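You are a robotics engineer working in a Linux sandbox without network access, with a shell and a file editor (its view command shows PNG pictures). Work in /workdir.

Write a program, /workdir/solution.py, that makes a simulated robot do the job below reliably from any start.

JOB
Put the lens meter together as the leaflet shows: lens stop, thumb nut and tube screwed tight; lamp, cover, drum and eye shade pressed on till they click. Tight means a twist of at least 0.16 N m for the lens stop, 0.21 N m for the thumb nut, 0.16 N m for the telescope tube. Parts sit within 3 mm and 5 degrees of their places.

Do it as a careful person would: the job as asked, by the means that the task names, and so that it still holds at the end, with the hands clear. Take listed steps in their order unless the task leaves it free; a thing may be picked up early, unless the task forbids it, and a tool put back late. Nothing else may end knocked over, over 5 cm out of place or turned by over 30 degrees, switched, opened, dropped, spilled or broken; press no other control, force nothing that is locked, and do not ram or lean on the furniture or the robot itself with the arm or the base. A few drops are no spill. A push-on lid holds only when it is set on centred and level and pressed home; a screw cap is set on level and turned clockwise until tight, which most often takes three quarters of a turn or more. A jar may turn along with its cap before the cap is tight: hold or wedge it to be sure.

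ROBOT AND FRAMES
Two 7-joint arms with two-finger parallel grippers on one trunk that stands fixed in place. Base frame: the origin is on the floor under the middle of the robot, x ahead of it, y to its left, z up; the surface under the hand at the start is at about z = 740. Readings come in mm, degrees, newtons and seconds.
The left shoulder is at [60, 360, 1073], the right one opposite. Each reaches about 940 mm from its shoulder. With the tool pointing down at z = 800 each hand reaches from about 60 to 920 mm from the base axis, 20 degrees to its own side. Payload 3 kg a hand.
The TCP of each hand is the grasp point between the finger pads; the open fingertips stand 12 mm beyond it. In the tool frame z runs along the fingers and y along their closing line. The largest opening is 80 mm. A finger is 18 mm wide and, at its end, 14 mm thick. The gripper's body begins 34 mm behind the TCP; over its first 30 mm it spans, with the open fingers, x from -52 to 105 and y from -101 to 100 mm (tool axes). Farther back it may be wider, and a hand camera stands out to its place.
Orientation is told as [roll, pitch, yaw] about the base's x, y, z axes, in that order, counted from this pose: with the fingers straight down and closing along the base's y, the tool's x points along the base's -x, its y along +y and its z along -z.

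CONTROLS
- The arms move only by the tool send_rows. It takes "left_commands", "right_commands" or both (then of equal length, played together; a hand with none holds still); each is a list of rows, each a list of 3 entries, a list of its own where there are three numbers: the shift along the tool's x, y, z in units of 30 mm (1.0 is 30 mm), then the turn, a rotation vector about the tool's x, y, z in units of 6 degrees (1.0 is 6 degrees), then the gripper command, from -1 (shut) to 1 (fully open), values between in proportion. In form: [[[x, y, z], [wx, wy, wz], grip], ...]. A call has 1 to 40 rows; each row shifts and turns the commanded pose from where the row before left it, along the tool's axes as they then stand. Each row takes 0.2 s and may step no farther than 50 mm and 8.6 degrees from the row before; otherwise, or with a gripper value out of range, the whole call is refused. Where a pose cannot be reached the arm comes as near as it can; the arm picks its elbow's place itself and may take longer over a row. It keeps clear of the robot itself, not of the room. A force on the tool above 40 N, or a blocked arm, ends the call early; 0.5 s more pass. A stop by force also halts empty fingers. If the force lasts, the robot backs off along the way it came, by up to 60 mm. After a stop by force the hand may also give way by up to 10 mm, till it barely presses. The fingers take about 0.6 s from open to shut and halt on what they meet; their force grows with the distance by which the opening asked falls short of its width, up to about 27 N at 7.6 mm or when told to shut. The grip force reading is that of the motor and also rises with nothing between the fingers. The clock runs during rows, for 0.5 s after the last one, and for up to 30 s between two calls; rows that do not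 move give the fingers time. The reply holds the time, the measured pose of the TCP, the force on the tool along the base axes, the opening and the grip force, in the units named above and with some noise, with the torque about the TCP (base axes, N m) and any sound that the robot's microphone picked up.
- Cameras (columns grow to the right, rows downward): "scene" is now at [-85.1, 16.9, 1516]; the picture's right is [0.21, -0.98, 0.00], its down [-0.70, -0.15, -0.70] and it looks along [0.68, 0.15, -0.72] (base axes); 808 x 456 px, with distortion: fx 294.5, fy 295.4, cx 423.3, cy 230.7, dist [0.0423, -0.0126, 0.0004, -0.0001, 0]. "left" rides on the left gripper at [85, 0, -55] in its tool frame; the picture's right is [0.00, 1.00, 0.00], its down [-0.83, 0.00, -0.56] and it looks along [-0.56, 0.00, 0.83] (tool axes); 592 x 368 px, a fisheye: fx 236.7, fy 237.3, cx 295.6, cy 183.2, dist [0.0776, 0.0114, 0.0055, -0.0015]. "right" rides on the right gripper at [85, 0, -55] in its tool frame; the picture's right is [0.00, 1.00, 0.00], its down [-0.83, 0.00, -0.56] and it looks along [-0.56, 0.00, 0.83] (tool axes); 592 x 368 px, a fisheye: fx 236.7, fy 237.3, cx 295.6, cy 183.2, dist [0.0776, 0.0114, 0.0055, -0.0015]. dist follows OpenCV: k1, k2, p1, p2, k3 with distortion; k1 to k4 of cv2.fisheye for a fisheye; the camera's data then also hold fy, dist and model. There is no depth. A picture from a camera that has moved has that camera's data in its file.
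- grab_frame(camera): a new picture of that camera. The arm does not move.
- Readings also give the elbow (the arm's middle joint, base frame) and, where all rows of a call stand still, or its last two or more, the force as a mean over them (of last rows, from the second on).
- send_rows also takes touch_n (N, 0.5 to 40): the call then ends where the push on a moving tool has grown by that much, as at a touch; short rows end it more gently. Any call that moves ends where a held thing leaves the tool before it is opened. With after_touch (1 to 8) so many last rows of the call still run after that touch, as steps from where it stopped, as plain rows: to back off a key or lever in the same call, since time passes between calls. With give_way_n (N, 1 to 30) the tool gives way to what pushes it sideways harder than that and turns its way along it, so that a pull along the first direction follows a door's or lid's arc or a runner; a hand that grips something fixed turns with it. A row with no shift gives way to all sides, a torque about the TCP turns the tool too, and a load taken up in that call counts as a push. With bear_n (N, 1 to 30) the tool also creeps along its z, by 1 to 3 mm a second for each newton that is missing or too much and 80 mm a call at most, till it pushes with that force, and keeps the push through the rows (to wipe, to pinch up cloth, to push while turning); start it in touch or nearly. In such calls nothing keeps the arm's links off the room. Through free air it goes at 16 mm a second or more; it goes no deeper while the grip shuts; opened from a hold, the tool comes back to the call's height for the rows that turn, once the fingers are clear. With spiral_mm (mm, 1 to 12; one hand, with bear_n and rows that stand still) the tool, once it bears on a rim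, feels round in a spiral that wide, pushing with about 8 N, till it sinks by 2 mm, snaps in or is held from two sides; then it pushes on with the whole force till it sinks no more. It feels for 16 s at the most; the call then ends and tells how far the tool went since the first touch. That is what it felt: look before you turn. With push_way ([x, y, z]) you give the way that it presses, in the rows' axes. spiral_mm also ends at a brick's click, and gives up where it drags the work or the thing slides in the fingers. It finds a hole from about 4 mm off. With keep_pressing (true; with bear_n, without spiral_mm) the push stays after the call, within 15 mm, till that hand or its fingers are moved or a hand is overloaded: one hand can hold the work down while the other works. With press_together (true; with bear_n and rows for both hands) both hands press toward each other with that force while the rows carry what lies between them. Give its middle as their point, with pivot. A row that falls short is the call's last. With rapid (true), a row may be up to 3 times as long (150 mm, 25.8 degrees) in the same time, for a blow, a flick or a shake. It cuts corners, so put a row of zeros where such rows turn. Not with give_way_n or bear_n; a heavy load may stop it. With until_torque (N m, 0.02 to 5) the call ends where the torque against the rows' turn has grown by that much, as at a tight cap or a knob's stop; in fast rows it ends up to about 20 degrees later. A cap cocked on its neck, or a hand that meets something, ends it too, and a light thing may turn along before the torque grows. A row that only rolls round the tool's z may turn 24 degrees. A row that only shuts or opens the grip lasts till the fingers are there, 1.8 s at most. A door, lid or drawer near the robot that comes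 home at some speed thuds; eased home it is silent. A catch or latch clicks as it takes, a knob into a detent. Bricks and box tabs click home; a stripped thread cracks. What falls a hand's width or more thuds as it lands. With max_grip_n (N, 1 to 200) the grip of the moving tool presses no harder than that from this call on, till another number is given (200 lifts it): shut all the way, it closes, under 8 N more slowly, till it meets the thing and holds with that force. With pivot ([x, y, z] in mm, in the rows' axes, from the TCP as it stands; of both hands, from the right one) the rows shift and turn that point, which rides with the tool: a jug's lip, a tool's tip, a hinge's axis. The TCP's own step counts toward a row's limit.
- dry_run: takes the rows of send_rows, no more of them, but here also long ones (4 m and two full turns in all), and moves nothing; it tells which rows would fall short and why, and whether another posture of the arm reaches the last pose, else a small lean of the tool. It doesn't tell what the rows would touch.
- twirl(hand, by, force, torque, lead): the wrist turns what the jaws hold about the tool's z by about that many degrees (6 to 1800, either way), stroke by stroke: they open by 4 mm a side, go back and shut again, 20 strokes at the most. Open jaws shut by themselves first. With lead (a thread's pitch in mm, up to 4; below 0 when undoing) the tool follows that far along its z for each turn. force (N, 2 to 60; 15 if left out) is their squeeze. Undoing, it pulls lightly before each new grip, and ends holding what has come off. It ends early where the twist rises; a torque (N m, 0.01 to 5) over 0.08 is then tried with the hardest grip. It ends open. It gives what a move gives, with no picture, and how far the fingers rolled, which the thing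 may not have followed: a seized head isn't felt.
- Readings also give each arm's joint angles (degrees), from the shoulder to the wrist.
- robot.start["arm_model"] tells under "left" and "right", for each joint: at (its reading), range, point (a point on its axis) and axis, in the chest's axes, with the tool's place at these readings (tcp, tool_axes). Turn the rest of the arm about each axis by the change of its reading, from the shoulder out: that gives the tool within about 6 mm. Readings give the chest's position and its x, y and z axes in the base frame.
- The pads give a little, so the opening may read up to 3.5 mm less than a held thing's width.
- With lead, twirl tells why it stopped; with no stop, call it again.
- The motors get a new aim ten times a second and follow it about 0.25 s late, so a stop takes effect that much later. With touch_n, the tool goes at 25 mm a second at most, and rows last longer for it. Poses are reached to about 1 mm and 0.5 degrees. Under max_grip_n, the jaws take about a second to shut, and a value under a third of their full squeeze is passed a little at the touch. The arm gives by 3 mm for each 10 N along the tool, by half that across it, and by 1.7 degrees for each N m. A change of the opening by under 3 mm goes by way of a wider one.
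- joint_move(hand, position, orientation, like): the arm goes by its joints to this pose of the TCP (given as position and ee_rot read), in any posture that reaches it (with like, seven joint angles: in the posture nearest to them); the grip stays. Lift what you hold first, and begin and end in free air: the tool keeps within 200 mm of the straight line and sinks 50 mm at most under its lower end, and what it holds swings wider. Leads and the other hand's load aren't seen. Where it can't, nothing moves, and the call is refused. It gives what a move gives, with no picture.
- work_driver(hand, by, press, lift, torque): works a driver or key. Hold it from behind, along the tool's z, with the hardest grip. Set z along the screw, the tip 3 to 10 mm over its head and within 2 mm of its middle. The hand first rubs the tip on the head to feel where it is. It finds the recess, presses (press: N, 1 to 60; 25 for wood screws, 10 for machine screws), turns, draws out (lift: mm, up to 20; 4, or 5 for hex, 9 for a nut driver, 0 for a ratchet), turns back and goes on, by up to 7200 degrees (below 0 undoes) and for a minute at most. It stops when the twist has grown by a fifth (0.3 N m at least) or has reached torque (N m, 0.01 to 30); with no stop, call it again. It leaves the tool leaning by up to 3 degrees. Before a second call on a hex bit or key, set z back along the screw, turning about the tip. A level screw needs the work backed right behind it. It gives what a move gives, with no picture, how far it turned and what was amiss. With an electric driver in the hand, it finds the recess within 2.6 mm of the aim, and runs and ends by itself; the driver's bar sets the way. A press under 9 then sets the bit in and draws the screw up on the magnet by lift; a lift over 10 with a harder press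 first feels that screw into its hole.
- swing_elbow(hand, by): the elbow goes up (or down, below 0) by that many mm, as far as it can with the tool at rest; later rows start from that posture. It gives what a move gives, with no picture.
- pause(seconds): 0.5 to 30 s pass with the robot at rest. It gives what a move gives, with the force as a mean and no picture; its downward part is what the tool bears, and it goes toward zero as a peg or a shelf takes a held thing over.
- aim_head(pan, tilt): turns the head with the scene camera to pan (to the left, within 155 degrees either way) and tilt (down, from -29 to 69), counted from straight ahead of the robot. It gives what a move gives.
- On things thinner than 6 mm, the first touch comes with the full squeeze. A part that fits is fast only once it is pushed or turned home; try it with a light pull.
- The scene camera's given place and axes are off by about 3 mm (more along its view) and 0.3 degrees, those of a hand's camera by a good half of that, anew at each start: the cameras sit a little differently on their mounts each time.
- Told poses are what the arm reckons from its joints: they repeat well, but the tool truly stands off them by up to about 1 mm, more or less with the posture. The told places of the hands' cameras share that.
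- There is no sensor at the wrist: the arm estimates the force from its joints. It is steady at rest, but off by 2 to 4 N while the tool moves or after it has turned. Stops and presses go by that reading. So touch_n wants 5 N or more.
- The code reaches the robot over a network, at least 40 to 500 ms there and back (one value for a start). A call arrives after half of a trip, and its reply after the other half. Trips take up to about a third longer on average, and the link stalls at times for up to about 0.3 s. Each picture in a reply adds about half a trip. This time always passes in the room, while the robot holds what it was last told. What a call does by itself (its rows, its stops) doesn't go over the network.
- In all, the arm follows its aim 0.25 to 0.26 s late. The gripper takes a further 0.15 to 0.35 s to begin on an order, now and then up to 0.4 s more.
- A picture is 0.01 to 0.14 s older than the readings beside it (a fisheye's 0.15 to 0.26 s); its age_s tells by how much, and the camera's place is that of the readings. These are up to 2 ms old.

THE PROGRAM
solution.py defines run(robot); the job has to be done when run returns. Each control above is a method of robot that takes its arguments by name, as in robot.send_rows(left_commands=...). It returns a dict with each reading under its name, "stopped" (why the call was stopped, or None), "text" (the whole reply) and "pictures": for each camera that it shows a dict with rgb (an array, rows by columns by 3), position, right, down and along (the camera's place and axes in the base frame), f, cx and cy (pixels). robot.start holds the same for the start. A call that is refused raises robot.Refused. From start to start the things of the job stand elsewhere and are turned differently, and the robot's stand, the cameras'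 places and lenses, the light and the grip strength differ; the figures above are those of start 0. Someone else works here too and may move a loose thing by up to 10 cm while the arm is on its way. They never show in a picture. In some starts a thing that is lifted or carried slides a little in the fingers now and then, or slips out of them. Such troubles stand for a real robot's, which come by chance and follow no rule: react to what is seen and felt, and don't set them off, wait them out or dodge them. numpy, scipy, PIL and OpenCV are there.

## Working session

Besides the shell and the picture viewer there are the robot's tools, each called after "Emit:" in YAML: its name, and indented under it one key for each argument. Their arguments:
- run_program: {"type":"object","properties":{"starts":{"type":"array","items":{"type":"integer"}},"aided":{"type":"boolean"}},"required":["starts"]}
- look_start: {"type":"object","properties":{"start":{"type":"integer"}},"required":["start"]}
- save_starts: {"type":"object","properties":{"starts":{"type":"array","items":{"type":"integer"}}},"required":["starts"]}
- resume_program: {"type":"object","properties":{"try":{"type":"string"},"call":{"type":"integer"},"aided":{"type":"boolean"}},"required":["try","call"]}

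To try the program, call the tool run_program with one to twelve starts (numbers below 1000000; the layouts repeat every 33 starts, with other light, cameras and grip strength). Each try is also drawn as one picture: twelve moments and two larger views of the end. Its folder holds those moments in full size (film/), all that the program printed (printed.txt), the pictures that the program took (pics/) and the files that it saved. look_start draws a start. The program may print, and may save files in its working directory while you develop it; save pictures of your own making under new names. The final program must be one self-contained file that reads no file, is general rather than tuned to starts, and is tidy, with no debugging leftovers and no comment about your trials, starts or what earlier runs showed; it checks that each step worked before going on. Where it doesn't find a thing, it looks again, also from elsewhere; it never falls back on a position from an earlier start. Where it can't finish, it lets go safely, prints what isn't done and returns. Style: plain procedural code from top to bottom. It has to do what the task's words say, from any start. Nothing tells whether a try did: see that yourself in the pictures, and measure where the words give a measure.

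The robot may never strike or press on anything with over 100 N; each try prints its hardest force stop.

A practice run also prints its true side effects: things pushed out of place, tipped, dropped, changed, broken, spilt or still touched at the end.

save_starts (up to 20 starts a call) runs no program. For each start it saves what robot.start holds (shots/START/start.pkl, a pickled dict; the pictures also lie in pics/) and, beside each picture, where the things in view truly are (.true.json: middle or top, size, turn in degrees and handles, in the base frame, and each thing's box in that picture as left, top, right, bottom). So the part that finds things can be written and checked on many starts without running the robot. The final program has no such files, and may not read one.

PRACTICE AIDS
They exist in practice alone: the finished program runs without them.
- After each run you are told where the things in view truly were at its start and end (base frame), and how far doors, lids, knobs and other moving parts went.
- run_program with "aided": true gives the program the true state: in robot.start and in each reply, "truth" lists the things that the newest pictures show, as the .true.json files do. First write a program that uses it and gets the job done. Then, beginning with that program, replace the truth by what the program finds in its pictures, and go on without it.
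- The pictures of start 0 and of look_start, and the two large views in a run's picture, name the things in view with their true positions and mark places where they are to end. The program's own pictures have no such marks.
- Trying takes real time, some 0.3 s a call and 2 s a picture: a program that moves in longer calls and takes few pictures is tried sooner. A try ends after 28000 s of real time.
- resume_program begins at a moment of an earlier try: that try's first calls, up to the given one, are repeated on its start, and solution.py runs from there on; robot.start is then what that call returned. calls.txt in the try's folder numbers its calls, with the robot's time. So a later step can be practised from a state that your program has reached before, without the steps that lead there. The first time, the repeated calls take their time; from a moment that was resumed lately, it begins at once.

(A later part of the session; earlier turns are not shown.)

```bash
cd /workdir && wc -l src/*.py dev/*.py && ls runs
```

```text
Stop: lead 2mm, rests at z58.5, home z53 after ~1050deg; 12N grip slips at ~0.27Nm. Table OK at first go. Fingertip press 6N gave 'snap' on cover.
Planner NONE cases (hand body vs base/leaflet): 5,6,11,12,18,20,22,25,29 arm; 8,14 pad; 10 cover; 11 drum; 21 battery/table; 24,25,29 pin; 29,30 table; 25 eyepiece (dev/t8.py S.. ; dev/t11.py S:kind draws). Ideas: shallow grips, skewed grips, roll, push, move base.
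   175 src/a_model.py
   233 src/b_fit.py
   249 src/c_find.py
   174 src/d_room.py
   137 src/e_move.py
   136 src/f_plan.py
    59 src/g_survey.py
   185 src/h_job.py
    20 dev/build.py
    54 dev/debug.py
    56 dev/env.py
     7 dev/f2.py
    30 dev/f3.py
    28 dev/f4.py
    20 dev/fitbase.py
    38 dev/fitparts.py
   111 dev/geo.py
    47 dev/lib0.py
    34 dev/mv0.py
     9 dev/show.py
    13 dev/t1.py
    25 dev/t10.py
    12 dev/t11.py
    25 dev/t2.py
    49 dev/t3.py
    17 dev/t4.py
    16 dev/t5.py
    18 dev/t6.py
    18 dev/t7.py
    12 dev/t8.py
    20 dev/t9.py
    18 dev/v.py
    45 dev/x1.py
    20 dev/x2.py
  2110 total
003_start1
004_start7
005_start7
006_start7
007_start7
008_start0
008_start1
008_start11
008_start2
008_start31
008_start4
008_start6
008_start9
009_start7
010_start7
011_start7
012_start7
013_start15
013_start2
013_start25
013_start28
```

```bash
cd /workdir && cat src/a_model.py src/b_fit.py
```

```text
"""Put the hand lens meter together as its leaflet shows.

Lengths are in mm and angles in degrees; a pose is a 4 x 4 matrix.
"""
import cv2
import numpy as np
from scipy.spatial import ConvexHull
from scipy.spatial.transform import Rotation

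# ---------------------------------------------------------------- shapes

# A solid is (form, x, y, a, b, bottom, top, paint). A "box" is a by b wide and
# a "cone" has radius a below and b above; a "slot" or "bore" is a hollow of such a
# form in the solids just before it.
SHAPES = {
    "mat": [("box", 0, 0, 300, 680, -0.5, 0, "mat")],
    "finger pads": [("box", 0.4, side * 44.1, 17.5, 8.2, -5.6, 10, "black") for side in (-1, 1)],
    "leaflet": [("box", 148.5, 0, 297, 420, -0.5, 0, "white")],
    "base": [
        ("box", 0, 0, 152, 186, 1, 40, "cream"),
        ("box", -43, -69, 47, 23, 40, 43, "black"),
        ("box", 0, 71, 66, 38, 40, 124, "cream"),
        ("cone", 0, 71, 4, 4, 124, 166, None),
        ("cone", -24, 71, 3, 3, 124, 136, None),
        ("cone", 24, 71, 3, 3, 124, 136, None),
        ("cone", 0, -7, 11, 11, 40, 65, None),
        ("cone", -42, 30, 5.5, 5.5, 40, 88, None),
        ("cone", 42, 30, 5.5, 5.5, 40, 88, None),
        ("cone", -42, 30, 3, 3, 88, 102, None),
        ("cone", 42, 30, 3, 3, 88, 102, None),
        ("box", 58, 5, 15.6, 15.6, 40, 72, "cream"),
        ("box", 58, 5, 10, 10, 72, 96, None),
        ("cone", -54, -11, 4, 4, 40, 51, None),
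        ("box", 58, -42, 25.6, 63.6, 40, 45, "cream"),
        ("slot", 58, -42, 19.2, 57.2, 40, 45, None),
        ("bore", -54, -69, 7.5, 7.5, 10, 43, None),
        ("bore", -32, -69, 7.5, 7.5, 10, 43, None),
        ("bore", 0, -7, 6.4, 6.4, 45, 65, "black"),
    ],
    "lamp": [("cone", 0, 0, 8, 8, 13, 24, "green"), ("cone", 0, 0, 6, 6, 0, 13, "brass")],
    "battery": [("cone", 0, 0, 7, 7, 0, 31, "green"), ("cone", 0, 0, 7, 7, 31, 48, "brass")],
    "wheel": [("cone", 0, 0, 28, 28, 0, 12, "white"), ("bore", 0, 0, 11.6, 11.6, 0, 12, None)],
    "cover": [("box", 0, 0, 53.2, 29.2, 0, 22.8, "blue")],
    "drum": [("cone", 0, 0, 16.5, 16.5, 0, 20, "orange")],
    "stop": [
        ("cone", 0, 0, 16.6, 16.6, 0, 29, "black"),
        ("cone", 0, 0, 16.6, 7, 29, 45, "black"),
    ],
    "table": [
        ("box", 0, 0, 112, 14, 0, 18, "teal"),
        ("bore", -42, 0, 3.5, 3.5, 0, 18, None),
        ("bore", 42, 0, 3.5, 3.5, 0, 18, None),
    ],
    "pad": [("box", 0, 0, 18, 56, 0, 14, None), ("box", 0, 0, 15, 53, 14, 14.6, "purple")],
    "arm": [
        ("box", 0, 0, 20, 20, 0, 20, "yellow"),
        ("box", 0, -43, 16, 66, 0, 12, "yellow"),
        ("slot", 0, 0, 10.8, 10.8, 0, 20, None),
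        ("bore", 0, -28, 2.4, 2.4, 0, 12, None),
        ("bore", 0, -47, 2.4, 2.4, 0, 12, None),
        ("bore", 0, -66, 2.4, 2.4, 0, 12, None),
    ],
    "pin": [("cone", 0, 0, 5, 5, 11.5, 25.6, "red"), ("cone", 0, 0, 2, 2, 0, 11.5, None)],
    "bridge": [
        ("box", 0, 0, 72, 42, 0, 26, "cream"),
        ("box", 0, -41.5, 32, 41, 0, 10, "cream"),
        ("cone", 0, -78, 20, 20, 0, 10, "cream"),
        ("bore", 0, -78, 13.4, 13.4, 0, 10, None),
        ("bore", 0, 0, 4.7, 4.7, 0, 26, None),
        ("bore", -24, 0, 3.4, 3.4, 0, 26, None),
        ("bore", 24, 0, 3.4, 3.4, 0, 26, None),
    ],
    "tube": [
        ("cone", 0, 0, 16, 16, 9, 45, "steel"),
        ("cone", 0, 0, 12.5, 12.5, 0, 9, "brass"),
        ("bore", 0, 0, 11, 11, 0, 45, "black"),
    ],
    "nut": [
        ("cone", 0, 0, 15, 15, 5, 15, "brass"),
        ("cone", 0, 0, 8, 8, 0, 5, "brass"),
        ("bore", 0, 0, 4.3, 4.3, 0, 15, None),
    ],
    "eyepiece": [
        ("cone", 0, 0, 14.8, 14.8, 13.5, 26, "blue"),
        ("cone", 0, 0, 10, 10, 0, 13.5, "steel"),
        ("cone", 0, 0, 12, 12, 26, 32, "black"),
        ("bore", 0, 0, 8.3, 8.3, 31.9, 32, None),
    ],
    "shade": [
        ("cone", 0, 0, 15.8, 15.8, 0, 7, "black"),
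        ("cone", 0, 0, 15.8, 19, 7, 15, "black"),
        ("bore", 0, 0, 12.5, 17, 7, 15, "black"),
        ("bore", 0, 0, 12.5, 12.5, 0, 7, "black"),
    ],
}

# The bench and its fittings, counted from the mat: the top, the rack, the glasses
# and their case, the scrap tray, the next job's leaflet and the wall.
FIXTURES = [
    ("box", 200, 0, 760, 2400, -30, 0, None),
    ("box", -111, 205, 44, 198, 0, 19, None),
    ("box", 38, -450, 350, 64, 0, 30, None),
    ("box", 38, -535, 350, 110, 0, 52, None),
    ("box", 30, -750, 200, 200, 0, 45, None),
    ("box", 200, -750, 160, 200, 0, 230, None),
    ("box", -55, 590, 145, 395, 0, 35, None),
    ("box", 110, 620, 60, 440, 0, 100, None),
    ("box", 200, 620, 120, 440, 0, 265, None),
    ("box", 520, 0, 160, 1800, 0, 600, None),
]

# The hand behind its fingers, in the tool frame: body, plug, camera and wrist.
HAND = [
    ("box", 0, 0, 41, 204, -46, -34, None),
    ("box", 0, 0, 52, 206, -70, -46, None),
    ("box", 0, 0, 64, 206, -126, -70, None),
    ("box", -39, 0, 28, 44, -84, -43, None),
    ("box", 93, 0, 46, 48, -100, -46, None),
    ("box", 50, 0, 40, 44, -105, -68, None),
    ("box", -45, 0, 88, 52, -155, -112, None),
    ("box", 0, 0, 90, 90, -250, -105, None),
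]

ROUND = {"lamp", "battery", "wheel", "drum", "stop", "pin", "tube", "nut", "eyepiece", "shade"}

# What is known so far: the robot, its last readings and where things are.
NOW = {}

# ---------------------------------------------------------------- poses

TABLE_Z = 740.0
DOWN = np.diag([-1.0, 1.0, -1.0, 1.0])


def shift(x=0.0, y=0.0, z=0.0):
    pose = np.eye(4)
    pose[:3, 3] = x, y, z
    return pose


def turn(x=0.0, y=0.0, z=0.0):
    pose = np.eye(4)
    pose[:3, :3] = cv2.Rodrigues(np.radians([x, y, z]))[0]
    return pose


def inverse(pose):
    return np.linalg.inv(pose)


def carry(pose, points):
    return np.asarray(points, float) @ pose[:3, :3].T + pose[:3, 3]


def unit(vectors):
    return vectors / (np.linalg.norm(vectors, axis=-1, keepdims=True) + 1e-12)


def turn_of(pose):
    return Rotation.from_matrix(pose[:3, :3]).as_rotvec(degrees=True)


def apart(a, b):
    """Distance and angle between two poses."""
    return np.linalg.norm(a[:3, 3] - b[:3, 3]), np.linalg.norm(turn_of(inverse(a) @ b))


def hollow(solid):
    return solid[0] in ("bore", "slot")


def square(solid):
    return solid[0] in ("box", "slot")


# ---------------------------------------------------------------- cameras


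def told_pose(picture):
    pose = shift(*picture["position"])
    u, _, v = np.linalg.svd(np.array([picture["right"], picture["down"], picture["along"]]).T)
    pose[:3, :3] = u @ v
    return pose


def make_view(name, picture, tool_pose, width):
    """A picture, with the pose and the finger opening of the tool that carries the camera."""
    return dict(picture, name=name, tool=tool_pose, width=width, rgb=np.float32(picture["rgb"]))


def eye_pose(view):
    return view["tool"] @ NOW["mount"][view["name"]]


def to_pixels(view, points):
    x, y, z = np.moveaxis(carry(inverse(eye_pose(view)), points), -1, 0)
    k = view["dist"]
    r = np.hypot(x, y) + 1e-9
    if view["model"] == "fisheye":
        t = np.minimum(np.arctan2(r, z), 1.7)
        bent = t * np.polyval([k[3], k[2], k[1], k[0], 1], t * t)
    else:
        t = np.minimum(r / np.maximum(z, 1e-3), 2.0)
        bent = t * np.polyval([k[4], k[1], k[0], 1], t * t)
    return np.stack([x * bent / r * view["f"] + view["cx"], y * bent / r * view["fy"] + view["cy"]], -1)


def to_rays(view, pixels):
    """Directions of a hand camera's pixels in the base frame."""
    flat = (np.asarray(pixels, float) - [view["cx"], view["cy"]]) / [view["f"], view["fy"]]
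    k = view["dist"]
    known = np.linspace(0, 1.7, 600)
    t = np.interp(np.linalg.norm(flat, axis=-1, keepdims=True),
                  known * np.polyval([k[3], k[2], k[1], k[0], 1], known ** 2), known)
    return np.concatenate([unit(flat) * np.sin(t), np.cos(t)], -1) @ eye_pose(view)[:3, :3].T


def in_picture(view, pixels):
    height, width = view["rgb"].shape[:2]
    u, v = pixels[..., 0], pixels[..., 1]
    inside = (u > 3) & (u < width - 4) & (v > 3) & (v < height - 4)
    return inside & (np.hypot(u - view["cx"], v - view["cy"]) < 0.485 * width)


def sample(image, pixels, how=cv2.INTER_LINEAR):
    pixels = np.float32(pixels)
    return cv2.remap(image, pixels[..., 0], pixels[..., 1], how)


# ---------------------------------------------------------------- what a shape looks like


def span(solid, eye, rays):
    """Distances at which rays from the eye enter and leave a solid."""
    _, x, y, a, b, bottom, top, _ = solid
    skin = 0.03 if hollow(solid) else -0.03
    start = eye - [x, y, (bottom + top) / 2]
    rays = rays + 1e-9
    axes = [0, 1, 2] if square(solid) else [2]
    half = np.array([a, b, top - bottom])[axes] / 2 + skin
    one, two = (-half - start[axes]) / rays[:, axes], (half - start[axes]) / rays[:, axes]
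    enter, leave = np.minimum(one, two).max(1), np.maximum(one, two).min(1)
    if square(solid):
        return enter, leave
    growth = (b - a) / (top - bottom) * rays[:, 2]
    radius = (a + b) / 2 + skin + (b - a) / (top - bottom) * start[2]
    qa = rays[:, 0] ** 2 + rays[:, 1] ** 2 - growth ** 2
    qb = rays[:, :2] @ start[:2] - radius * growth
    root = qb ** 2 - qa * (start[:2] @ start[:2] - radius ** 2)
    reach = np.sqrt(np.maximum(root, 0))
    near = np.where((qa < 0) & (growth < 0), -np.inf, (-qb - reach) / qa)
    far = np.where((qa < 0) & (growth > 0), np.inf, (-qb + reach) / qa)
    return np.maximum(enter, near), np.minimum(leave, far)


def cast(solids, pose, eye, rays):
    """For each ray: how far it gets into a shape's space, and which solid stops it."""
    eye, rays = carry(inverse(pose), eye), rays @ pose[:3, :3]
    depth, which = np.full(len(rays), np.inf), np.full(len(rays), -1)
    holes = []
    for i in reversed(range(len(solids))):
        enter, leave = span(solids[i], eye, rays)
        if hollow(solids[i]):
            holes = [(i, enter, leave)] + (holes if holes and holes[0][0] == i + 1 else [])
        elif np.any(enter < leave):
            met = np.full(len(rays), i)
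            for j, opens, ends in holes:
                through = (opens <= enter) & (enter < ends)
                enter, met = np.where(through, ends, enter), np.where(through, j, met)
            nearer = (enter < leave) & (enter > 0) & (enter < depth)
            depth, which = np.where(nearer, enter, depth), np.where(nearer, met, which)
    return depth, which


def line_points(start, end, step):
    start, end = np.array(start, float), np.array(end, float)
    count = max(1, int(np.linalg.norm(end - start) / step))
    along = (np.arange(count)[:, None] + 0.5) / count
    return np.c_[start + along * (end - start), np.tile(unit(end - start), (count, 1))]


def creases(solids, step):
    """Points along a shape's sharp edges, each followed by the edge's direction."""
    key = (tuple(solids), step)
    if key not in NOW["creases"]:
        found = []
        for solid in solids:
            _, x, y, a, b, bottom, top, _ = solid
            levels = [(b, top), (a, bottom)] if top - bottom > 1 else [(b, top)]
            if square(solid):
                corners = [(x + i * a / 2, y + j * b / 2) for i, j in ((-1, -1), (1, -1), (1, 1), (-1, 1))]
                for one, two in zip(corners, corners[1:] + corners[:1]):
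                    found += [line_points((*one, z), (*two, z), step) for _, z in levels]
                    if top - bottom > 5:
                        found.append(line_points((*one, bottom), (*one, top), step))
                continue
            for radius, z in levels:
                t = np.linspace(0, 2 * np.pi, max(8, int(6.3 * radius / step)), endpoint=False)
                found.append(np.c_[x + radius * np.cos(t), y + radius * np.sin(t), z + 0 * t,
                                   -np.sin(t), np.cos(t), 0 * t])
        NOW["creases"][key] = np.unique(np.vstack(found), axis=0)
    return NOW["creases"][key]


def flanks(solids, eye, step):
    """Like creases, for the lines where round solids turn away from the eye."""
    found = []
    for solid in solids:
        form, x, y, a, b, bottom, top, _ = solid
        east, north, up = eye - [x, y, bottom]
        lean = (a + (b - a) / (top - bottom) * up) / (np.hypot(east, north) + 1e-9)
        if form == "cone" and abs(lean) < 1:
            for side in (-1, 1):
                t = np.arctan2(north, east) + side * np.arccos(lean)
                found.append(line_points((x + a * np.cos(t), y + a * np.sin(t), bottom),
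                                         (x + b * np.cos(t), y + b * np.sin(t), top), step))
    return found


def own_hand(view):
    """The hand as far as it hides things from its own camera."""
    solids = [("box", 0, 0, 50, 206, -110, -33, None)]
    for side in (-1, 1):
        solids.append(("box", 0, side * (view["width"] / 2 + 7.5), 20, 17, -12, 13, None))
        solids.append(("box", 0, side * (view["width"] / 2 + 17), 23, 22, -35, -6, None))
    return solids, view["tool"]


def unhidden(view, points, screens):
    """Which points the camera sees past the screens, a list of (solids, pose)."""
    eye = eye_pose(view)[:3, 3]
    distance = np.linalg.norm(points - eye, axis=1)
    seen = in_picture(view, to_pixels(view, points))
    for solids, pose in screens:
        if seen.any():
            seen[seen] = cast(solids, pose, eye, unit(points[seen] - eye))[0] > distance[seen] - 0.4
    return seen


def outline(view, solids, pose, screens):
    """The edge points of a shape that a view shows, their pixels and their normals there.

    The last result is the share of the edges that the screens leave in sight.
    """
    eye = carry(inverse(pose), eye_pose(view)[:3, 3])
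    step = float(np.clip(round(np.linalg.norm(eye) / 110), 1, 4))
    edges = np.vstack([creases(solids, step)] + flanks(solids, eye, step))
    distance = np.linalg.norm(edges[:, :3] - eye, axis=1)
    edges = edges[cast(solids, np.eye(4), eye, unit(edges[:, :3] - eye))[0] > distance - 0.4]
    seen = unhidden(view, carry(pose, edges[:, :3]), screens)
    edges = edges[seen]
    points = carry(pose, edges[:, :3])
    pixels = to_pixels(view, points)
    along = unit(to_pixels(view, carry(pose, edges[:, :3] + 0.1 * edges[:, 3:])) - pixels)
    return points, pixels, along[:, ::-1] * [-1, 1], seen.sum() / max(1, len(seen))


# ---------------------------------------------------------------- fitting shapes to pictures


def nearest_edges(view, pixels, normals, reach):
    """Offset along each normal to the picture's edge there, and that edge's strength from 0 to 1."""
    steps = np.arange(-reach - 1, reach + 1.1, 0.25)
    lines = pixels[:, None] + normals[:, None] * steps[:, None]
    sideways = (normals[:, ::-1] * [-1, 1])[:, None]
    colours = sum(sample(view["rgb"], lines + side * sideways, cv2.INTER_CUBIC) for side in (-1, 0, 1)) / 3
    change = np.linalg.norm(colours[:, 6:] - colours[:, :-6], axis=2)
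    before, middle, after = change[:, :-2], change[:, 1:-1], change[:, 2:]
    steps = steps[4:-4]
    merit = ((middle >= before) & (middle > after)) * middle * np.exp(-1.4 * (steps / reach) ** 2)
    at = np.arange(len(pixels)), merit.argmax(1)
    fine = 0.125 * (before[at] - after[at]) / (before[at] - 2 * middle[at] + after[at] - 1e-6)
    strength = np.clip((middle[at] - 9) / 30, 0, 1) * (merit[at] > 0)
    return steps[at[1]] + np.clip(fine, -0.2, 0.2), strength


def edge_pulls(view, solids, pose, screens, reach, frame):
    """Normal equations for the shift and turn, in the frame's axes, that lays a shape on its picture."""
    points, pixels, normals, _ = outline(view, solids, pose, screens)
    if not len(points):
        return np.zeros((6, 6)), np.zeros(6), np.zeros(0)
    offsets, strength = nearest_edges(view, pixels, normals, reach)
    slopes = np.stack([((to_pixels(view, points + 0.05 * axis) - pixels) * normals).sum(1) / 0.05
                       for axis in frame[:3, :3].T], 1)
    slopes = np.c_[slopes, np.radians(np.cross(carry(inverse(frame), points), slopes))]
    weights = strength / (1 + (offsets / max(0.4, 0.7 * reach - 0.9)) ** 2)
    weighted = slopes.T * weights
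    return weighted @ slopes, weighted @ offsets, np.minimum(1, 2 * strength) * (abs(offsets) < 0.9)


def fit(solids, pose, views, slack, reaches, frame=None, screens=()):
    """Lay a shape on the edges in the views; give its pose and the share of its edges found.

    slack tells how far it may shift along and turn about the axes of the frame.
    """
    frame = shift(*pose[:3, 3]) if frame is None else frame
    stiffness = np.diag(1 / np.maximum(slack, 1e-4) ** 2)
    moved, fitted, found = np.zeros(6), pose, []
    for reach in reaches:
        matrix, vector, found = stiffness.copy(), -stiffness @ moved, [np.zeros(1)]
        for view in views:
            pulls = edge_pulls(view, solids, fitted, [own_hand(view), *screens], reach, frame)
            matrix, vector, found = matrix + pulls[0], vector + pulls[1], found + [pulls[2]]
        moved += np.linalg.solve(matrix, vector)
        fitted = frame @ shift(*moved[:3]) @ turn(*moved[3:]) @ inverse(frame) @ pose
    return fitted, np.concatenate(found).mean()
```

```bash
cd /workdir && cat src/c_find.py src/d_room.py
```

```text
# ---------------------------------------------------------------- colours

# Log brightness against the mat and its spread; red over green and blue over
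# yellow; the spread of these two along and across the hue.
PAINTS = {
    "mat": (-0.1, 0.25, -0.09, 0.14, 0.05, 0.035),
    "cream": (0.25, 0.3, 0.02, -0.09, 0.028, 0.018),
    "white": (0.45, 0.22, 0.0, -0.01, 0.022, 0.02),
    "steel": (-0.1, 0.4, -0.01, 0.03, 0.08, 0.035),
    "black": (-1.2, 0.33, -0.02, 0.05, 0.13, 0.07),
    "brass": (-0.2, 0.5, 0.17, -0.7, 0.24, 0.07),
    "yellow": (0.0, 0.45, 0.14, -0.92, 0.25, 0.07),
    "orange": (-0.2, 0.4, 0.53, -0.84, 0.22, 0.08),
    "red": (-0.4, 0.35, 0.82, -0.42, 0.27, 0.1),
    "purple": (-0.3, 0.35, 0.37, 0.47, 0.17, 0.08),
    "blue": (-0.45, 0.4, -0.36, 0.7, 0.18, 0.09),
    "teal": (-0.4, 0.45, -0.6, 0.35, 0.17, 0.08),
    "green": (-0.5, 0.45, -0.44, -0.04, 0.15, 0.11),
}


def tones(view):
    logs = np.log(cv2.GaussianBlur(view["rgb"], (0, 0), 0.7) + 10)
    return logs @ np.float32([[1 / 3, 1, -0.5], [1 / 3, -1, -0.5], [1 / 3, 0, 1]])


def likeness(view, paint):
    """For each pixel, from 0 to 1, how much it looks like the paint."""
    if paint not in view:
        light, light_spread, red, blue, along, across = PAINTS[paint]
        hue = unit(np.array([red, blue]))
        scale = np.float32([[1 / light_spread, 0, 0], [0, *hue / along], [0, *hue[::-1] * [-1, 1] / across]])
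        off = (tones(view) - np.float32(NOW["cast"][view["name"]] + [light, red, blue])) @ scale.T
        view[paint] = 1 / (1 + ((off ** 2).sum(2) / 5) ** 2)
    return view[paint]


def edge_maps(view):
    """For eight directions of the normal, how much each pixel looks like an edge."""
    if "edges" not in view:
        logs = np.log(cv2.GaussianBlur(view["rgb"], (0, 0), 0.8) + 40)
        east, south = cv2.Sobel(logs, -1, 1, 0) / 8, cv2.Sobel(logs, -1, 0, 1) / 8
        slope = [np.linalg.norm(east * float(np.cos(t)) + south * float(np.sin(t)), axis=2)
                 for t in np.arange(8) * np.pi / 8]
        clear = np.maximum(np.array(slope) - 1.5 * np.roll(slope, 4, 0), 0)
        view["edges"] = np.uint8(255 * np.minimum(1, 1.25 * clear / (clear + 0.03)))
    return view["edges"]


def lattice(xs, ys, z=0.0):
    return np.stack(np.broadcast_arrays(*np.meshgrid(xs, ys, indexing="ij"), z), -1).astype(float)


def learn_cast(views):
    """Take each camera's brightness and colour cast from how it shows the mat."""
    points = carry(NOW["mat"], lattice(np.arange(-140, 141, 10), np.arange(-330, 331, 10))).reshape(-1, 3)
    for name in {view["name"] for view in views}:
        seen = [sample(tones(view), to_pixels(view, points)[None])[0][unhidden(view, points, [own_hand(view)])]
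                for view in views if view["name"] == name]
        seen = np.vstack(seen)
        bluer = seen[seen[:, 2] > np.percentile(seen[:, 2], 75) - 0.07]
        NOW["cast"][name] = np.median(bluer, 0) - [0, *PAINTS["mat"][2:4]]


# ---------------------------------------------------------------- finding things

# Patches by which a thing is first noticed: paint, middle, least and most area.
MARKS = {
    "base": [("black", (-43, -69, 43), 250, 1600)],
    "lamp": [("green", (0, 0, 19), 60, 500)],
    "battery": [("green", (0, 0, 14), 60, 750), ("brass", (0, 0, 41), 70, 520)],
    "wheel": [("white", (0, 0, 8), 500, 3000)],
    "cover": [("blue", (0, 0, 11), 400, 2900)],
    "drum": [("orange", (0, 0, 10), 300, 1600)],
    "stop": [("black", (0, 0, 20), 400, 2200)],
    "table": [("teal", (0, 0, 9), 200, 3500)],
    "pad": [("purple", (0, 0, 14), 150, 1200)],
    "arm": [("yellow", (0, -28, 8), 500, 2700)],
    "pin": [("red", (0, 0, 19), 35, 330)],
    "bridge": [("cream", (0, -22, 16), 1500, 8000), ("black", (0, 0, 25), 15, 110)],
    "tube": [("black", (0, 0, 44), 100, 600), ("brass", (0, 0, 3), 60, 600)],
    "nut": [("brass", (0, 0, 10), 250, 1200), ("yellow", (0, 0, 10), 250, 1200)],
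    "eyepiece": [("blue", (0, 0, 20), 100, 1300)],
    "shade": [("black", (0, 0, 8), 300, 1800)],
}


def find_mat(views):
    """The pose of the blue work mat, or None."""
    points = lattice(np.arange(100, 1200, 5), np.arange(-1000, 1000, 5), TABLE_Z)
    blue = np.zeros(points.shape[:2], np.float32)
    for view in views:
        tone, pixels = tones(view), to_pixels(view, points)
        grey = np.median(tone[tone[..., 0] > np.percentile(tone[..., 0], 45)], 0)
        light, red, bluish = np.moveaxis(sample(tone, pixels) - grey, -1, 0)
        like = (light > -0.8) & (red < -0.03) & (bluish > 0.09) & (bluish < 0.4) & in_picture(view, pixels)
        blue = np.maximum(blue, like)
    best, pose = 0.3, None
    for yaw in range(-44, 45, 2):
        x, y, _ = np.moveaxis(abs(carry(turn(z=-yaw), lattice(*[np.arange(-400, 401, 5)] * 2))), -1, 0)
        inside, around = (x <= 150) & (y <= 340), (x <= 180) & (y <= 370)
        match = cv2.filter2D(blue, -1, np.float32(2.0 * inside - around) / inside.sum())
        if match.max() > best:
            best, pose = match.max(), shift(*points.reshape(-1, 3)[match.argmax()]) @ turn(z=yaw)
    return pose


def corners(kind):
    return creases([solid for solid in SHAPES[kind] if not hollow(solid)], 2.0)[:, :3]


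def middle(kind):
    solids = [solid for solid in SHAPES[kind] if not hollow(solid)]
    weights = [s[3] * s[4] * (s[6] - s[5]) * (1 if square(s) else np.pi) for s in solids]
    return np.average([(s[1], s[2], (s[5] + s[6]) / 2) for s in solids], 0, weights)


def rests(kind):
    """The poses in which a part can lie on a level surface at z = 0, upright first."""
    planes, centre = ConvexHull(corners(kind)).equations, middle(kind)
    downs, poses = [np.array([0, 0, -1.0])], [np.eye(4)]
    for plane in planes[np.argsort(-planes[:, :3] @ centre - planes[:, 3])]:
        foot = centre - (plane[:3] @ centre + plane[3]) * plane[:3]
        down = np.array([np.hypot(*plane[:2]), 0, plane[2]]) if kind in ROUND else plane[:3]
        if (planes[:, :3] @ foot + planes[:, 3]).max() < 0.05 and max(np.dot(downs, down)) < 0.9:
            axis = unit(np.cross(down, [0, 0, -1]) + [0, 1e-6, 0])
            downs.append(down)
            poses.append(shift(z=-plane[3]) @ turn(*axis * np.degrees(np.arccos(np.clip(-down[2], -1, 1)))))
    return poses


def match(view, kind, pose, screens, moves):
    """How well the view shows the thing at the pose shifted by each move, and how much of it is in sight."""
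    solids, screens, eye = SHAPES[kind], [own_hand(view), *screens], eye_pose(view)[:3, 3]
    if kind == "finger pads":
        screens = []
    points, pixels, normals, share = outline(view, solids, pose, screens)
    if share < 0.3 or len(points) < 8:
        return np.zeros(len(moves)), 0.0

    def moved(points):
        at = to_pixels(view, points)
        slopes = np.stack([to_pixels(view, points + axis) - at for axis in np.eye(3)])
        at = np.rint(at + np.tensordot(moves, slopes, 1)).astype(int)
        return at[..., 1].clip(0, view["rgb"].shape[0] - 1), at[..., 0].clip(0, view["rgb"].shape[1] - 1)

    ways = np.rint(np.arctan2(normals[:, 1], normals[:, 0]) * 8 / np.pi).astype(int) % 8
    edges = edge_maps(view)[(ways, *moved(points))].mean(1) / 255
    low, high = pixels.min(0), pixels.max(0)
    step = max(1.0, np.sqrt(np.prod(high - low)) / 20)
    rim = int(np.ceil(2.5 / step)) + 1
    area = lattice(*[np.arange(a - rim * step, b + rim * step, step) for a, b in zip(low, high)])
    rays = to_rays(view, area[..., :2].reshape(-1, 2))
    depth, which = cast(solids, pose, eye, rays)
    surface = eye + rays * np.where(which < 0, np.linalg.norm(points.mean(0) - eye), depth)[:, None]
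    seen = unhidden(view, surface, screens)
    paints = np.array([solid[7] or "" for solid in solids] + [""])[which]
    inside = [likeness(view, paint)[moved(surface[seen & (paints == paint)])] for paint in set(paints[seen]) - {""}]
    shape = np.uint8(which >= 0).reshape(area.shape[:2])
    beyond = cv2.dilate(shape, None, iterations=rim) > cv2.dilate(shape, None, iterations=rim - 1)
    beyond = beyond.ravel() & seen
    if not inside or not beyond.any():
        return np.zeros(len(moves)), 0.0
    spill = likeness(view, MARKS[kind][0][0] if kind in MARKS else solids[0][7])[moved(surface[beyond])].mean(1)
    return np.sqrt(edges * np.hstack(inside).mean(1)) * (1 - 0.7 * spill), share


def nearest_views(views, point, screens, count):
    views = [view for view in views if unhidden(view, point[None], [own_hand(view), *screens])[0]]
    return sorted(views, key=lambda view: np.linalg.norm(eye_pose(view)[:3, 3] - point))[:count]


def best_match(views, kind, poses, screens, reach):
    """The best score and pose among the poses, each shifted over the table by up to reach."""
    moves = lattice(*[np.linspace(-reach, reach, 11)] * 2).reshape(-1, 3)
    best = 0.0, poses[0]
    for pose in poses:
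        results = [match(view, kind, pose, screens, moves) for view in views]
        scores = sum(score * share for score, share in results) / max(0.8, sum(share for _, share in results))
        if np.max(scores) > best[0]:
            best = scores.max(), shift(*moves[scores.argmax()]) @ pose
    return best


def spun(pose, point, angle):
    """The pose turned about the vertical through a point."""
    return shift(*point) @ turn(z=angle) @ shift(*-np.asarray(point)) @ pose


def on_bench(point):
    x, y, _ = carry(inverse(NOW["mat"]), point)
    return -210 < x < 370 and -620 < y < 560


def noticed(views, kind, rest, screens, within):
    """Places of the patches that could be marks of the thing lying in a rest, with their views and marks."""
    found = []
    for paint, mark, least, most in MARKS[kind]:
        for view in views:
            _, _, sizes, centres = cv2.connectedComponentsWithStats(np.uint8(likeness(view, paint) > 0.5))
            eye, rays = eye_pose(view)[:3, 3], to_rays(view, centres)
            depth = (carry(rest, mark)[2] - eye[2]) / np.minimum(rays[:, 2], -1e-3)
            places, areas = eye + rays * depth[:, None], sizes[:, 4] * (depth / view["f"]) ** 2
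            likely = (areas > least) & (areas < most) & (sizes[:, 4] > 6) & (depth < 520)
            for i in np.flatnonzero(likely & unhidden(view, places, [own_hand(view), *screens])):
                if within(places[i]):
                    found.append((depth[i], places[i], view, mark))
    kept = []
    for _, place, view, mark in sorted(found, key=lambda entry: entry[0]):
        if all(np.linalg.norm(place - other[0]) > 6 or mark != other[2] for other in kept):
            kept.append((place, view, mark))
    return kept


def candidates(views, kind, poses, screens, within=on_bench):
    """Scores and poses of what looks like the thing in one of the resting poses, best first."""
    rough = []
    for rest in poses:
        even = kind in ROUND and abs(rest[2, 2]) > 0.99
        for place, view, mark in noticed(views, kind, rest, screens, within):
            pose = shift(*place - carry(rest, mark)) @ rest
            tries = [spun(pose, place, yaw) for yaw in range(0, 1 if even else 360, 12)]
            rough.append((*best_match([view], kind, tries, screens, 9), mark, even))
    found = []
    for score, pose, mark, even in sorted(rough, key=lambda entry: -entry[0])[:10]:
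        centre = carry(pose, middle(kind))
        if score < 0.3 or any(apart(pose, other)[0] < 5 and apart(pose, other)[1] < 15 for _, other in found):
            continue
        near = nearest_views(views, carry(pose, mark), screens, 3)
        tries = [spun(pose, centre, yaw) for yaw in ([0] if even else range(-8, 9, 2))]
        pose = best_match(near, kind, tries, screens, 7)[1]
        pose = fit(SHAPES[kind], pose, near, [3, 3, 0, 0, 0, 0 if even else 3], (2, 1.5), screens=screens)[0]
        found.append((best_match(near, kind, [pose], screens, 0.5)[0], pose))
    return sorted(found, key=lambda entry: -entry[0])


def calibrate(views):
    """Correct a hand camera's told place by where its pictures show the open fingers."""
    hand = views[0]["name"]
    moves = np.stack(np.meshgrid(*[np.arange(-4.5, 4.6, 0.5)] * 3), -1).reshape(-1, 3)
    scores = sum(match(view, "finger pads", view["tool"], [], moves @ view["tool"][:3, :3].T)[0] for view in views)
    off = moves[scores.argmax()]
    for reach in (2, 1.5, 1.5, 1.5):
        pulls = [edge_pulls(view, SHAPES["finger pads"], view["tool"] @ shift(*off), [], reach, view["tool"])
                 for view in views]
        off = off + np.linalg.solve(sum(p[0] for p in pulls)[:3, :3] + np.eye(3), sum(p[1] for p in pulls)[:3])
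    NOW["mount"][hand] = shift(*-off) @ NOW["mount"][hand]


# ---------------------------------------------------------------- room for the hand

MARGINS = (1, 2, 4, 7, 11, 16)


def placed(solids, x, y, z):
    return [(s[0], s[1] + x, s[2] + y, s[3], s[4], s[5] + z, s[6] + z, s[7]) for s in solids]


def meter():
    """The solids of the base and of all that sits on it."""
    return SHAPES["base"] + [s for kind, seat in NOW["fitted"] for s in placed(SHAPES[kind], *seat)]


def standing(but=None):
    """The meter and the loose parts, as a list of (solids, pose)."""
    loose = [(SHAPES[part["kind"]], part["pose"]) for part in NOW["loose"] if part is not but]
    return loose + ([(meter(), NOW["base"])] if NOW["base"] is not None else [])


def slices(solid):
    """A solid that narrows toward its top, cut into layers."""
    form, x, y, a, b, bottom, top, paint = solid
    if form != "cone" or a <= b:
        return [solid]
    radii, levels = np.linspace(a, b, 6), np.linspace(bottom, top, 6)
    return [(form, x, y, *radii[i:i + 2], *levels[i:i + 2], paint) for i in range(5)]


def relief(but=None):
    """Maps of how high things stand on the bench, widened by each of the margins."""
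    sheet = [("box", x, 0, 12, 430, 0, 5, None) for x in range(0, 301, 10)]
    layers = [carry(pose, creases([layer], max(1.0, layer[3] / 50))[:, :3])
              for solids, pose in [(FIXTURES, NOW["mat"]), (sheet, NOW["leaflet"]), *standing(but)]
              for solid in solids if not hollow(solid) for layer in slices(solid)]
    heights = np.zeros((1300, 2200), np.float32)
    for points in sorted(layers, key=lambda points: points[:, 2].max()):
        hull = cv2.convexHull(np.int32(np.rint(points[:, 1::-1] + [1100, 0])))
        cv2.fillConvexPoly(heights, hull, points[:, 2].max())
    maps = []
    for growth in np.diff((0, *MARGINS)):
        heights = cv2.dilate(heights, cv2.getStructuringElement(cv2.MORPH_ELLIPSE, (2 * growth + 1,) * 2))
        maps.append(heights)
    return maps


def skin(solids, step):
    """Points all over the faces of boxes."""
    found = []
    for _, x, y, a, b, bottom, top, _ in solids:
        ends = (x - a / 2, x + a / 2), (y - b / 2, y + b / 2), (bottom, top)
        points = np.stack(np.meshgrid(*[np.linspace(*end, int(np.ptp(end) / step) + 2) for end in ends]), -1)
        outer = np.ones(points.shape[:3], bool)
        outer[1:-1, 1:-1, 1:-1] = False
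        found.append(points[outer])
    return np.vstack(found)


def fingers(opening):
    return skin([("box", 0, side * (opening + thick) / 2, wide, thick, back, front, None) for side in (-1, 1)
                 for wide, thick, back, front in ((18, 14, 2, 12), (19, 18, -10, 2), (20, 22, -20, -10),
                                                  (21, 26.5, -34, -20))], 5)


def cells(points):
    return np.int32(points[..., 0] + 0.5).clip(0, 1299), np.int32(points[..., 1] + 1100.5).clip(0, 2199)


def sunk(heights, poses, points):
    """For each pose, how far the points that ride with it reach down into a height map."""
    depths = []
    for some in np.array_split(np.float32(poses), len(poses) // 50 + 1):
        carried = (some[:, :3, :3] @ np.float32(points).T + some[:, :3, 3:]).swapaxes(1, 2)
        depths.append((heights[cells(carried)] - carried[..., 2]).max(1))
    return np.concatenate(depths)


def crowding(maps, poses, opening):
    """For each tool pose, a cost that grows as the hand nears things; infinite where it meets them."""
    body, tips = skin(HAND, 7), fingers(opening)
    cost = np.zeros(len(poses))
    for heights, margin, tip_cost, body_cost in zip(maps, MARGINS, (np.inf, 3, 1.2, 0.4, 0.1, 0.05),
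                                                    (np.inf, 8, 3, 1, 0.4, 0.2)):
        free = np.isfinite(cost)
        cost[free] += (np.where(sunk(heights, poses[free], tips) > -1, tip_cost, 0)
                       + np.where(sunk(heights, poses[free], body) > -margin, body_cost, 0))
    return cost


# ---------------------------------------------------------------- reach of the arms


def yaw_of(poses):
    """The turn of a tool about the vertical, told by its closing line."""
    return np.degrees(np.arctan2(-poses[..., 0, 1], poses[..., 1, 1]))


def wrapped(angles):
    return (angles + 180) % 360 - 180


def side_of(hand):
    return 1 if hand == "left" else -1


def shoulder(hand):
    return carry(NOW["chest"], NOW["arms"][hand]["point"][0])


def bearing(hand, poses):
    away = poses[..., :3, 3] - shoulder(hand)
    return np.degrees(np.arctan2(away[..., 1], away[..., 0]))


def wound(hand, poses):
    """The yaw of tool poses, counted so that the wrist can turn straight from one to another."""
    middle_yaw = bearing(hand, poses) - 45 * side_of(hand)
    return middle_yaw + wrapped(yaw_of(poses) - middle_yaw)


def chain(hand, angles):
    """For rows of joint angles: the joints' points, their axes and the tool's pose."""
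    arm = NOW["arms"][hand]
    pose, points, axes = np.tile(NOW["chest"], (len(angles), 1, 1)), [], []
    for change, point, axis in zip((angles - arm["at"]).T, arm["point"], arm["axis"]):
        points.append(pose[:, :3, :3] @ point + pose[:, :3, 3])
        axes.append(pose[:, :3, :3] @ axis)
        step = np.tile(np.eye(4), (len(angles), 1, 1))
        step[:, :3, :3] = Rotation.from_rotvec(np.outer(change, axis), degrees=True).as_matrix()
        step[:, :3, 3] = point - step[:, :3, :3] @ point
        pose = pose @ step
    return np.stack(points, 1), np.stack(axes, 1), pose @ arm["tool"]


def postures(hand, poses):
    """Joint angles, elbow up, for tool poses, and whether each is reached."""
    limits, side = np.array(NOW["arms"][hand]["range"]).T, side_of(hand)
    angles = np.tile([0.0, 30, 0, 100, 0, 50, 0], (len(poses), 1))
    angles[:, 0] = -side * bearing(hand, poses)
    angles[:, 6] = side * (wound(hand, poses) - bearing(hand, poses))
    ease = np.array([1, 1, 0.35, 1, 1, 1, 1])
    for _ in range(14):
        points, axes, tools = chain(hand, angles)
        turns = Rotation.from_matrix(poses[:, :3, :3] @ tools[:, :3, :3].swapaxes(1, 2)).as_rotvec()
        error = np.c_[(poses - tools)[:, :3, 3] / 300, turns]
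        slopes = np.dstack([np.cross(axes, tools[:, None, :3, 3] - points) / 300, axes]) * ease[:, None]
        step = slopes @ np.linalg.solve(slopes.swapaxes(1, 2) @ slopes + 1e-3 * np.eye(6), error[..., None])
        step = np.degrees(step[..., 0]) * ease
        angles = np.clip(angles + step / np.maximum(1, abs(step).max(1, keepdims=True) / 20), *limits)
    return angles, abs(error).max(1) < 0.003


def strain(hand, maps, poses):
    """For each tool pose, a cost that grows near the arm's limits; infinite beyond them."""
    angles, reached = postures(hand, poses)
    low, high = np.array(NOW["arms"][hand]["range"]).T
    low[3] = 36
    spare = np.minimum(angles - low, high - angles)
    points = chain(hand, angles)[0]
    underside = 62 * unit(lattice(*[np.arange(-3, 4)] * 2, -2.5)).reshape(-1, 3)
    for share in (0, 0.2, 0.4, 0.6, 0.8):
        forearm = np.tile(np.eye(4), (len(poses), 1, 1))
        forearm[:, :3, 3] = points[:, 4] + share * (points[:, 3] - points[:, 4])
        reached &= sunk(maps[-1], forearm, underside) < -8
    cost = (np.maximum(0, 1 - spare / 25) ** 2).sum(1) * 3 + (angles[:, 4] / 70) ** 2
    return np.where(reached & (spare.min(1) > 4), cost, np.inf)


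def trouble(hand, maps, poses, opening):
    cost = crowding(maps, poses, opening)
    free = np.isfinite(cost)
    if free.any():
        cost[free] += strain(hand, maps, poses[free])
    return cost
```

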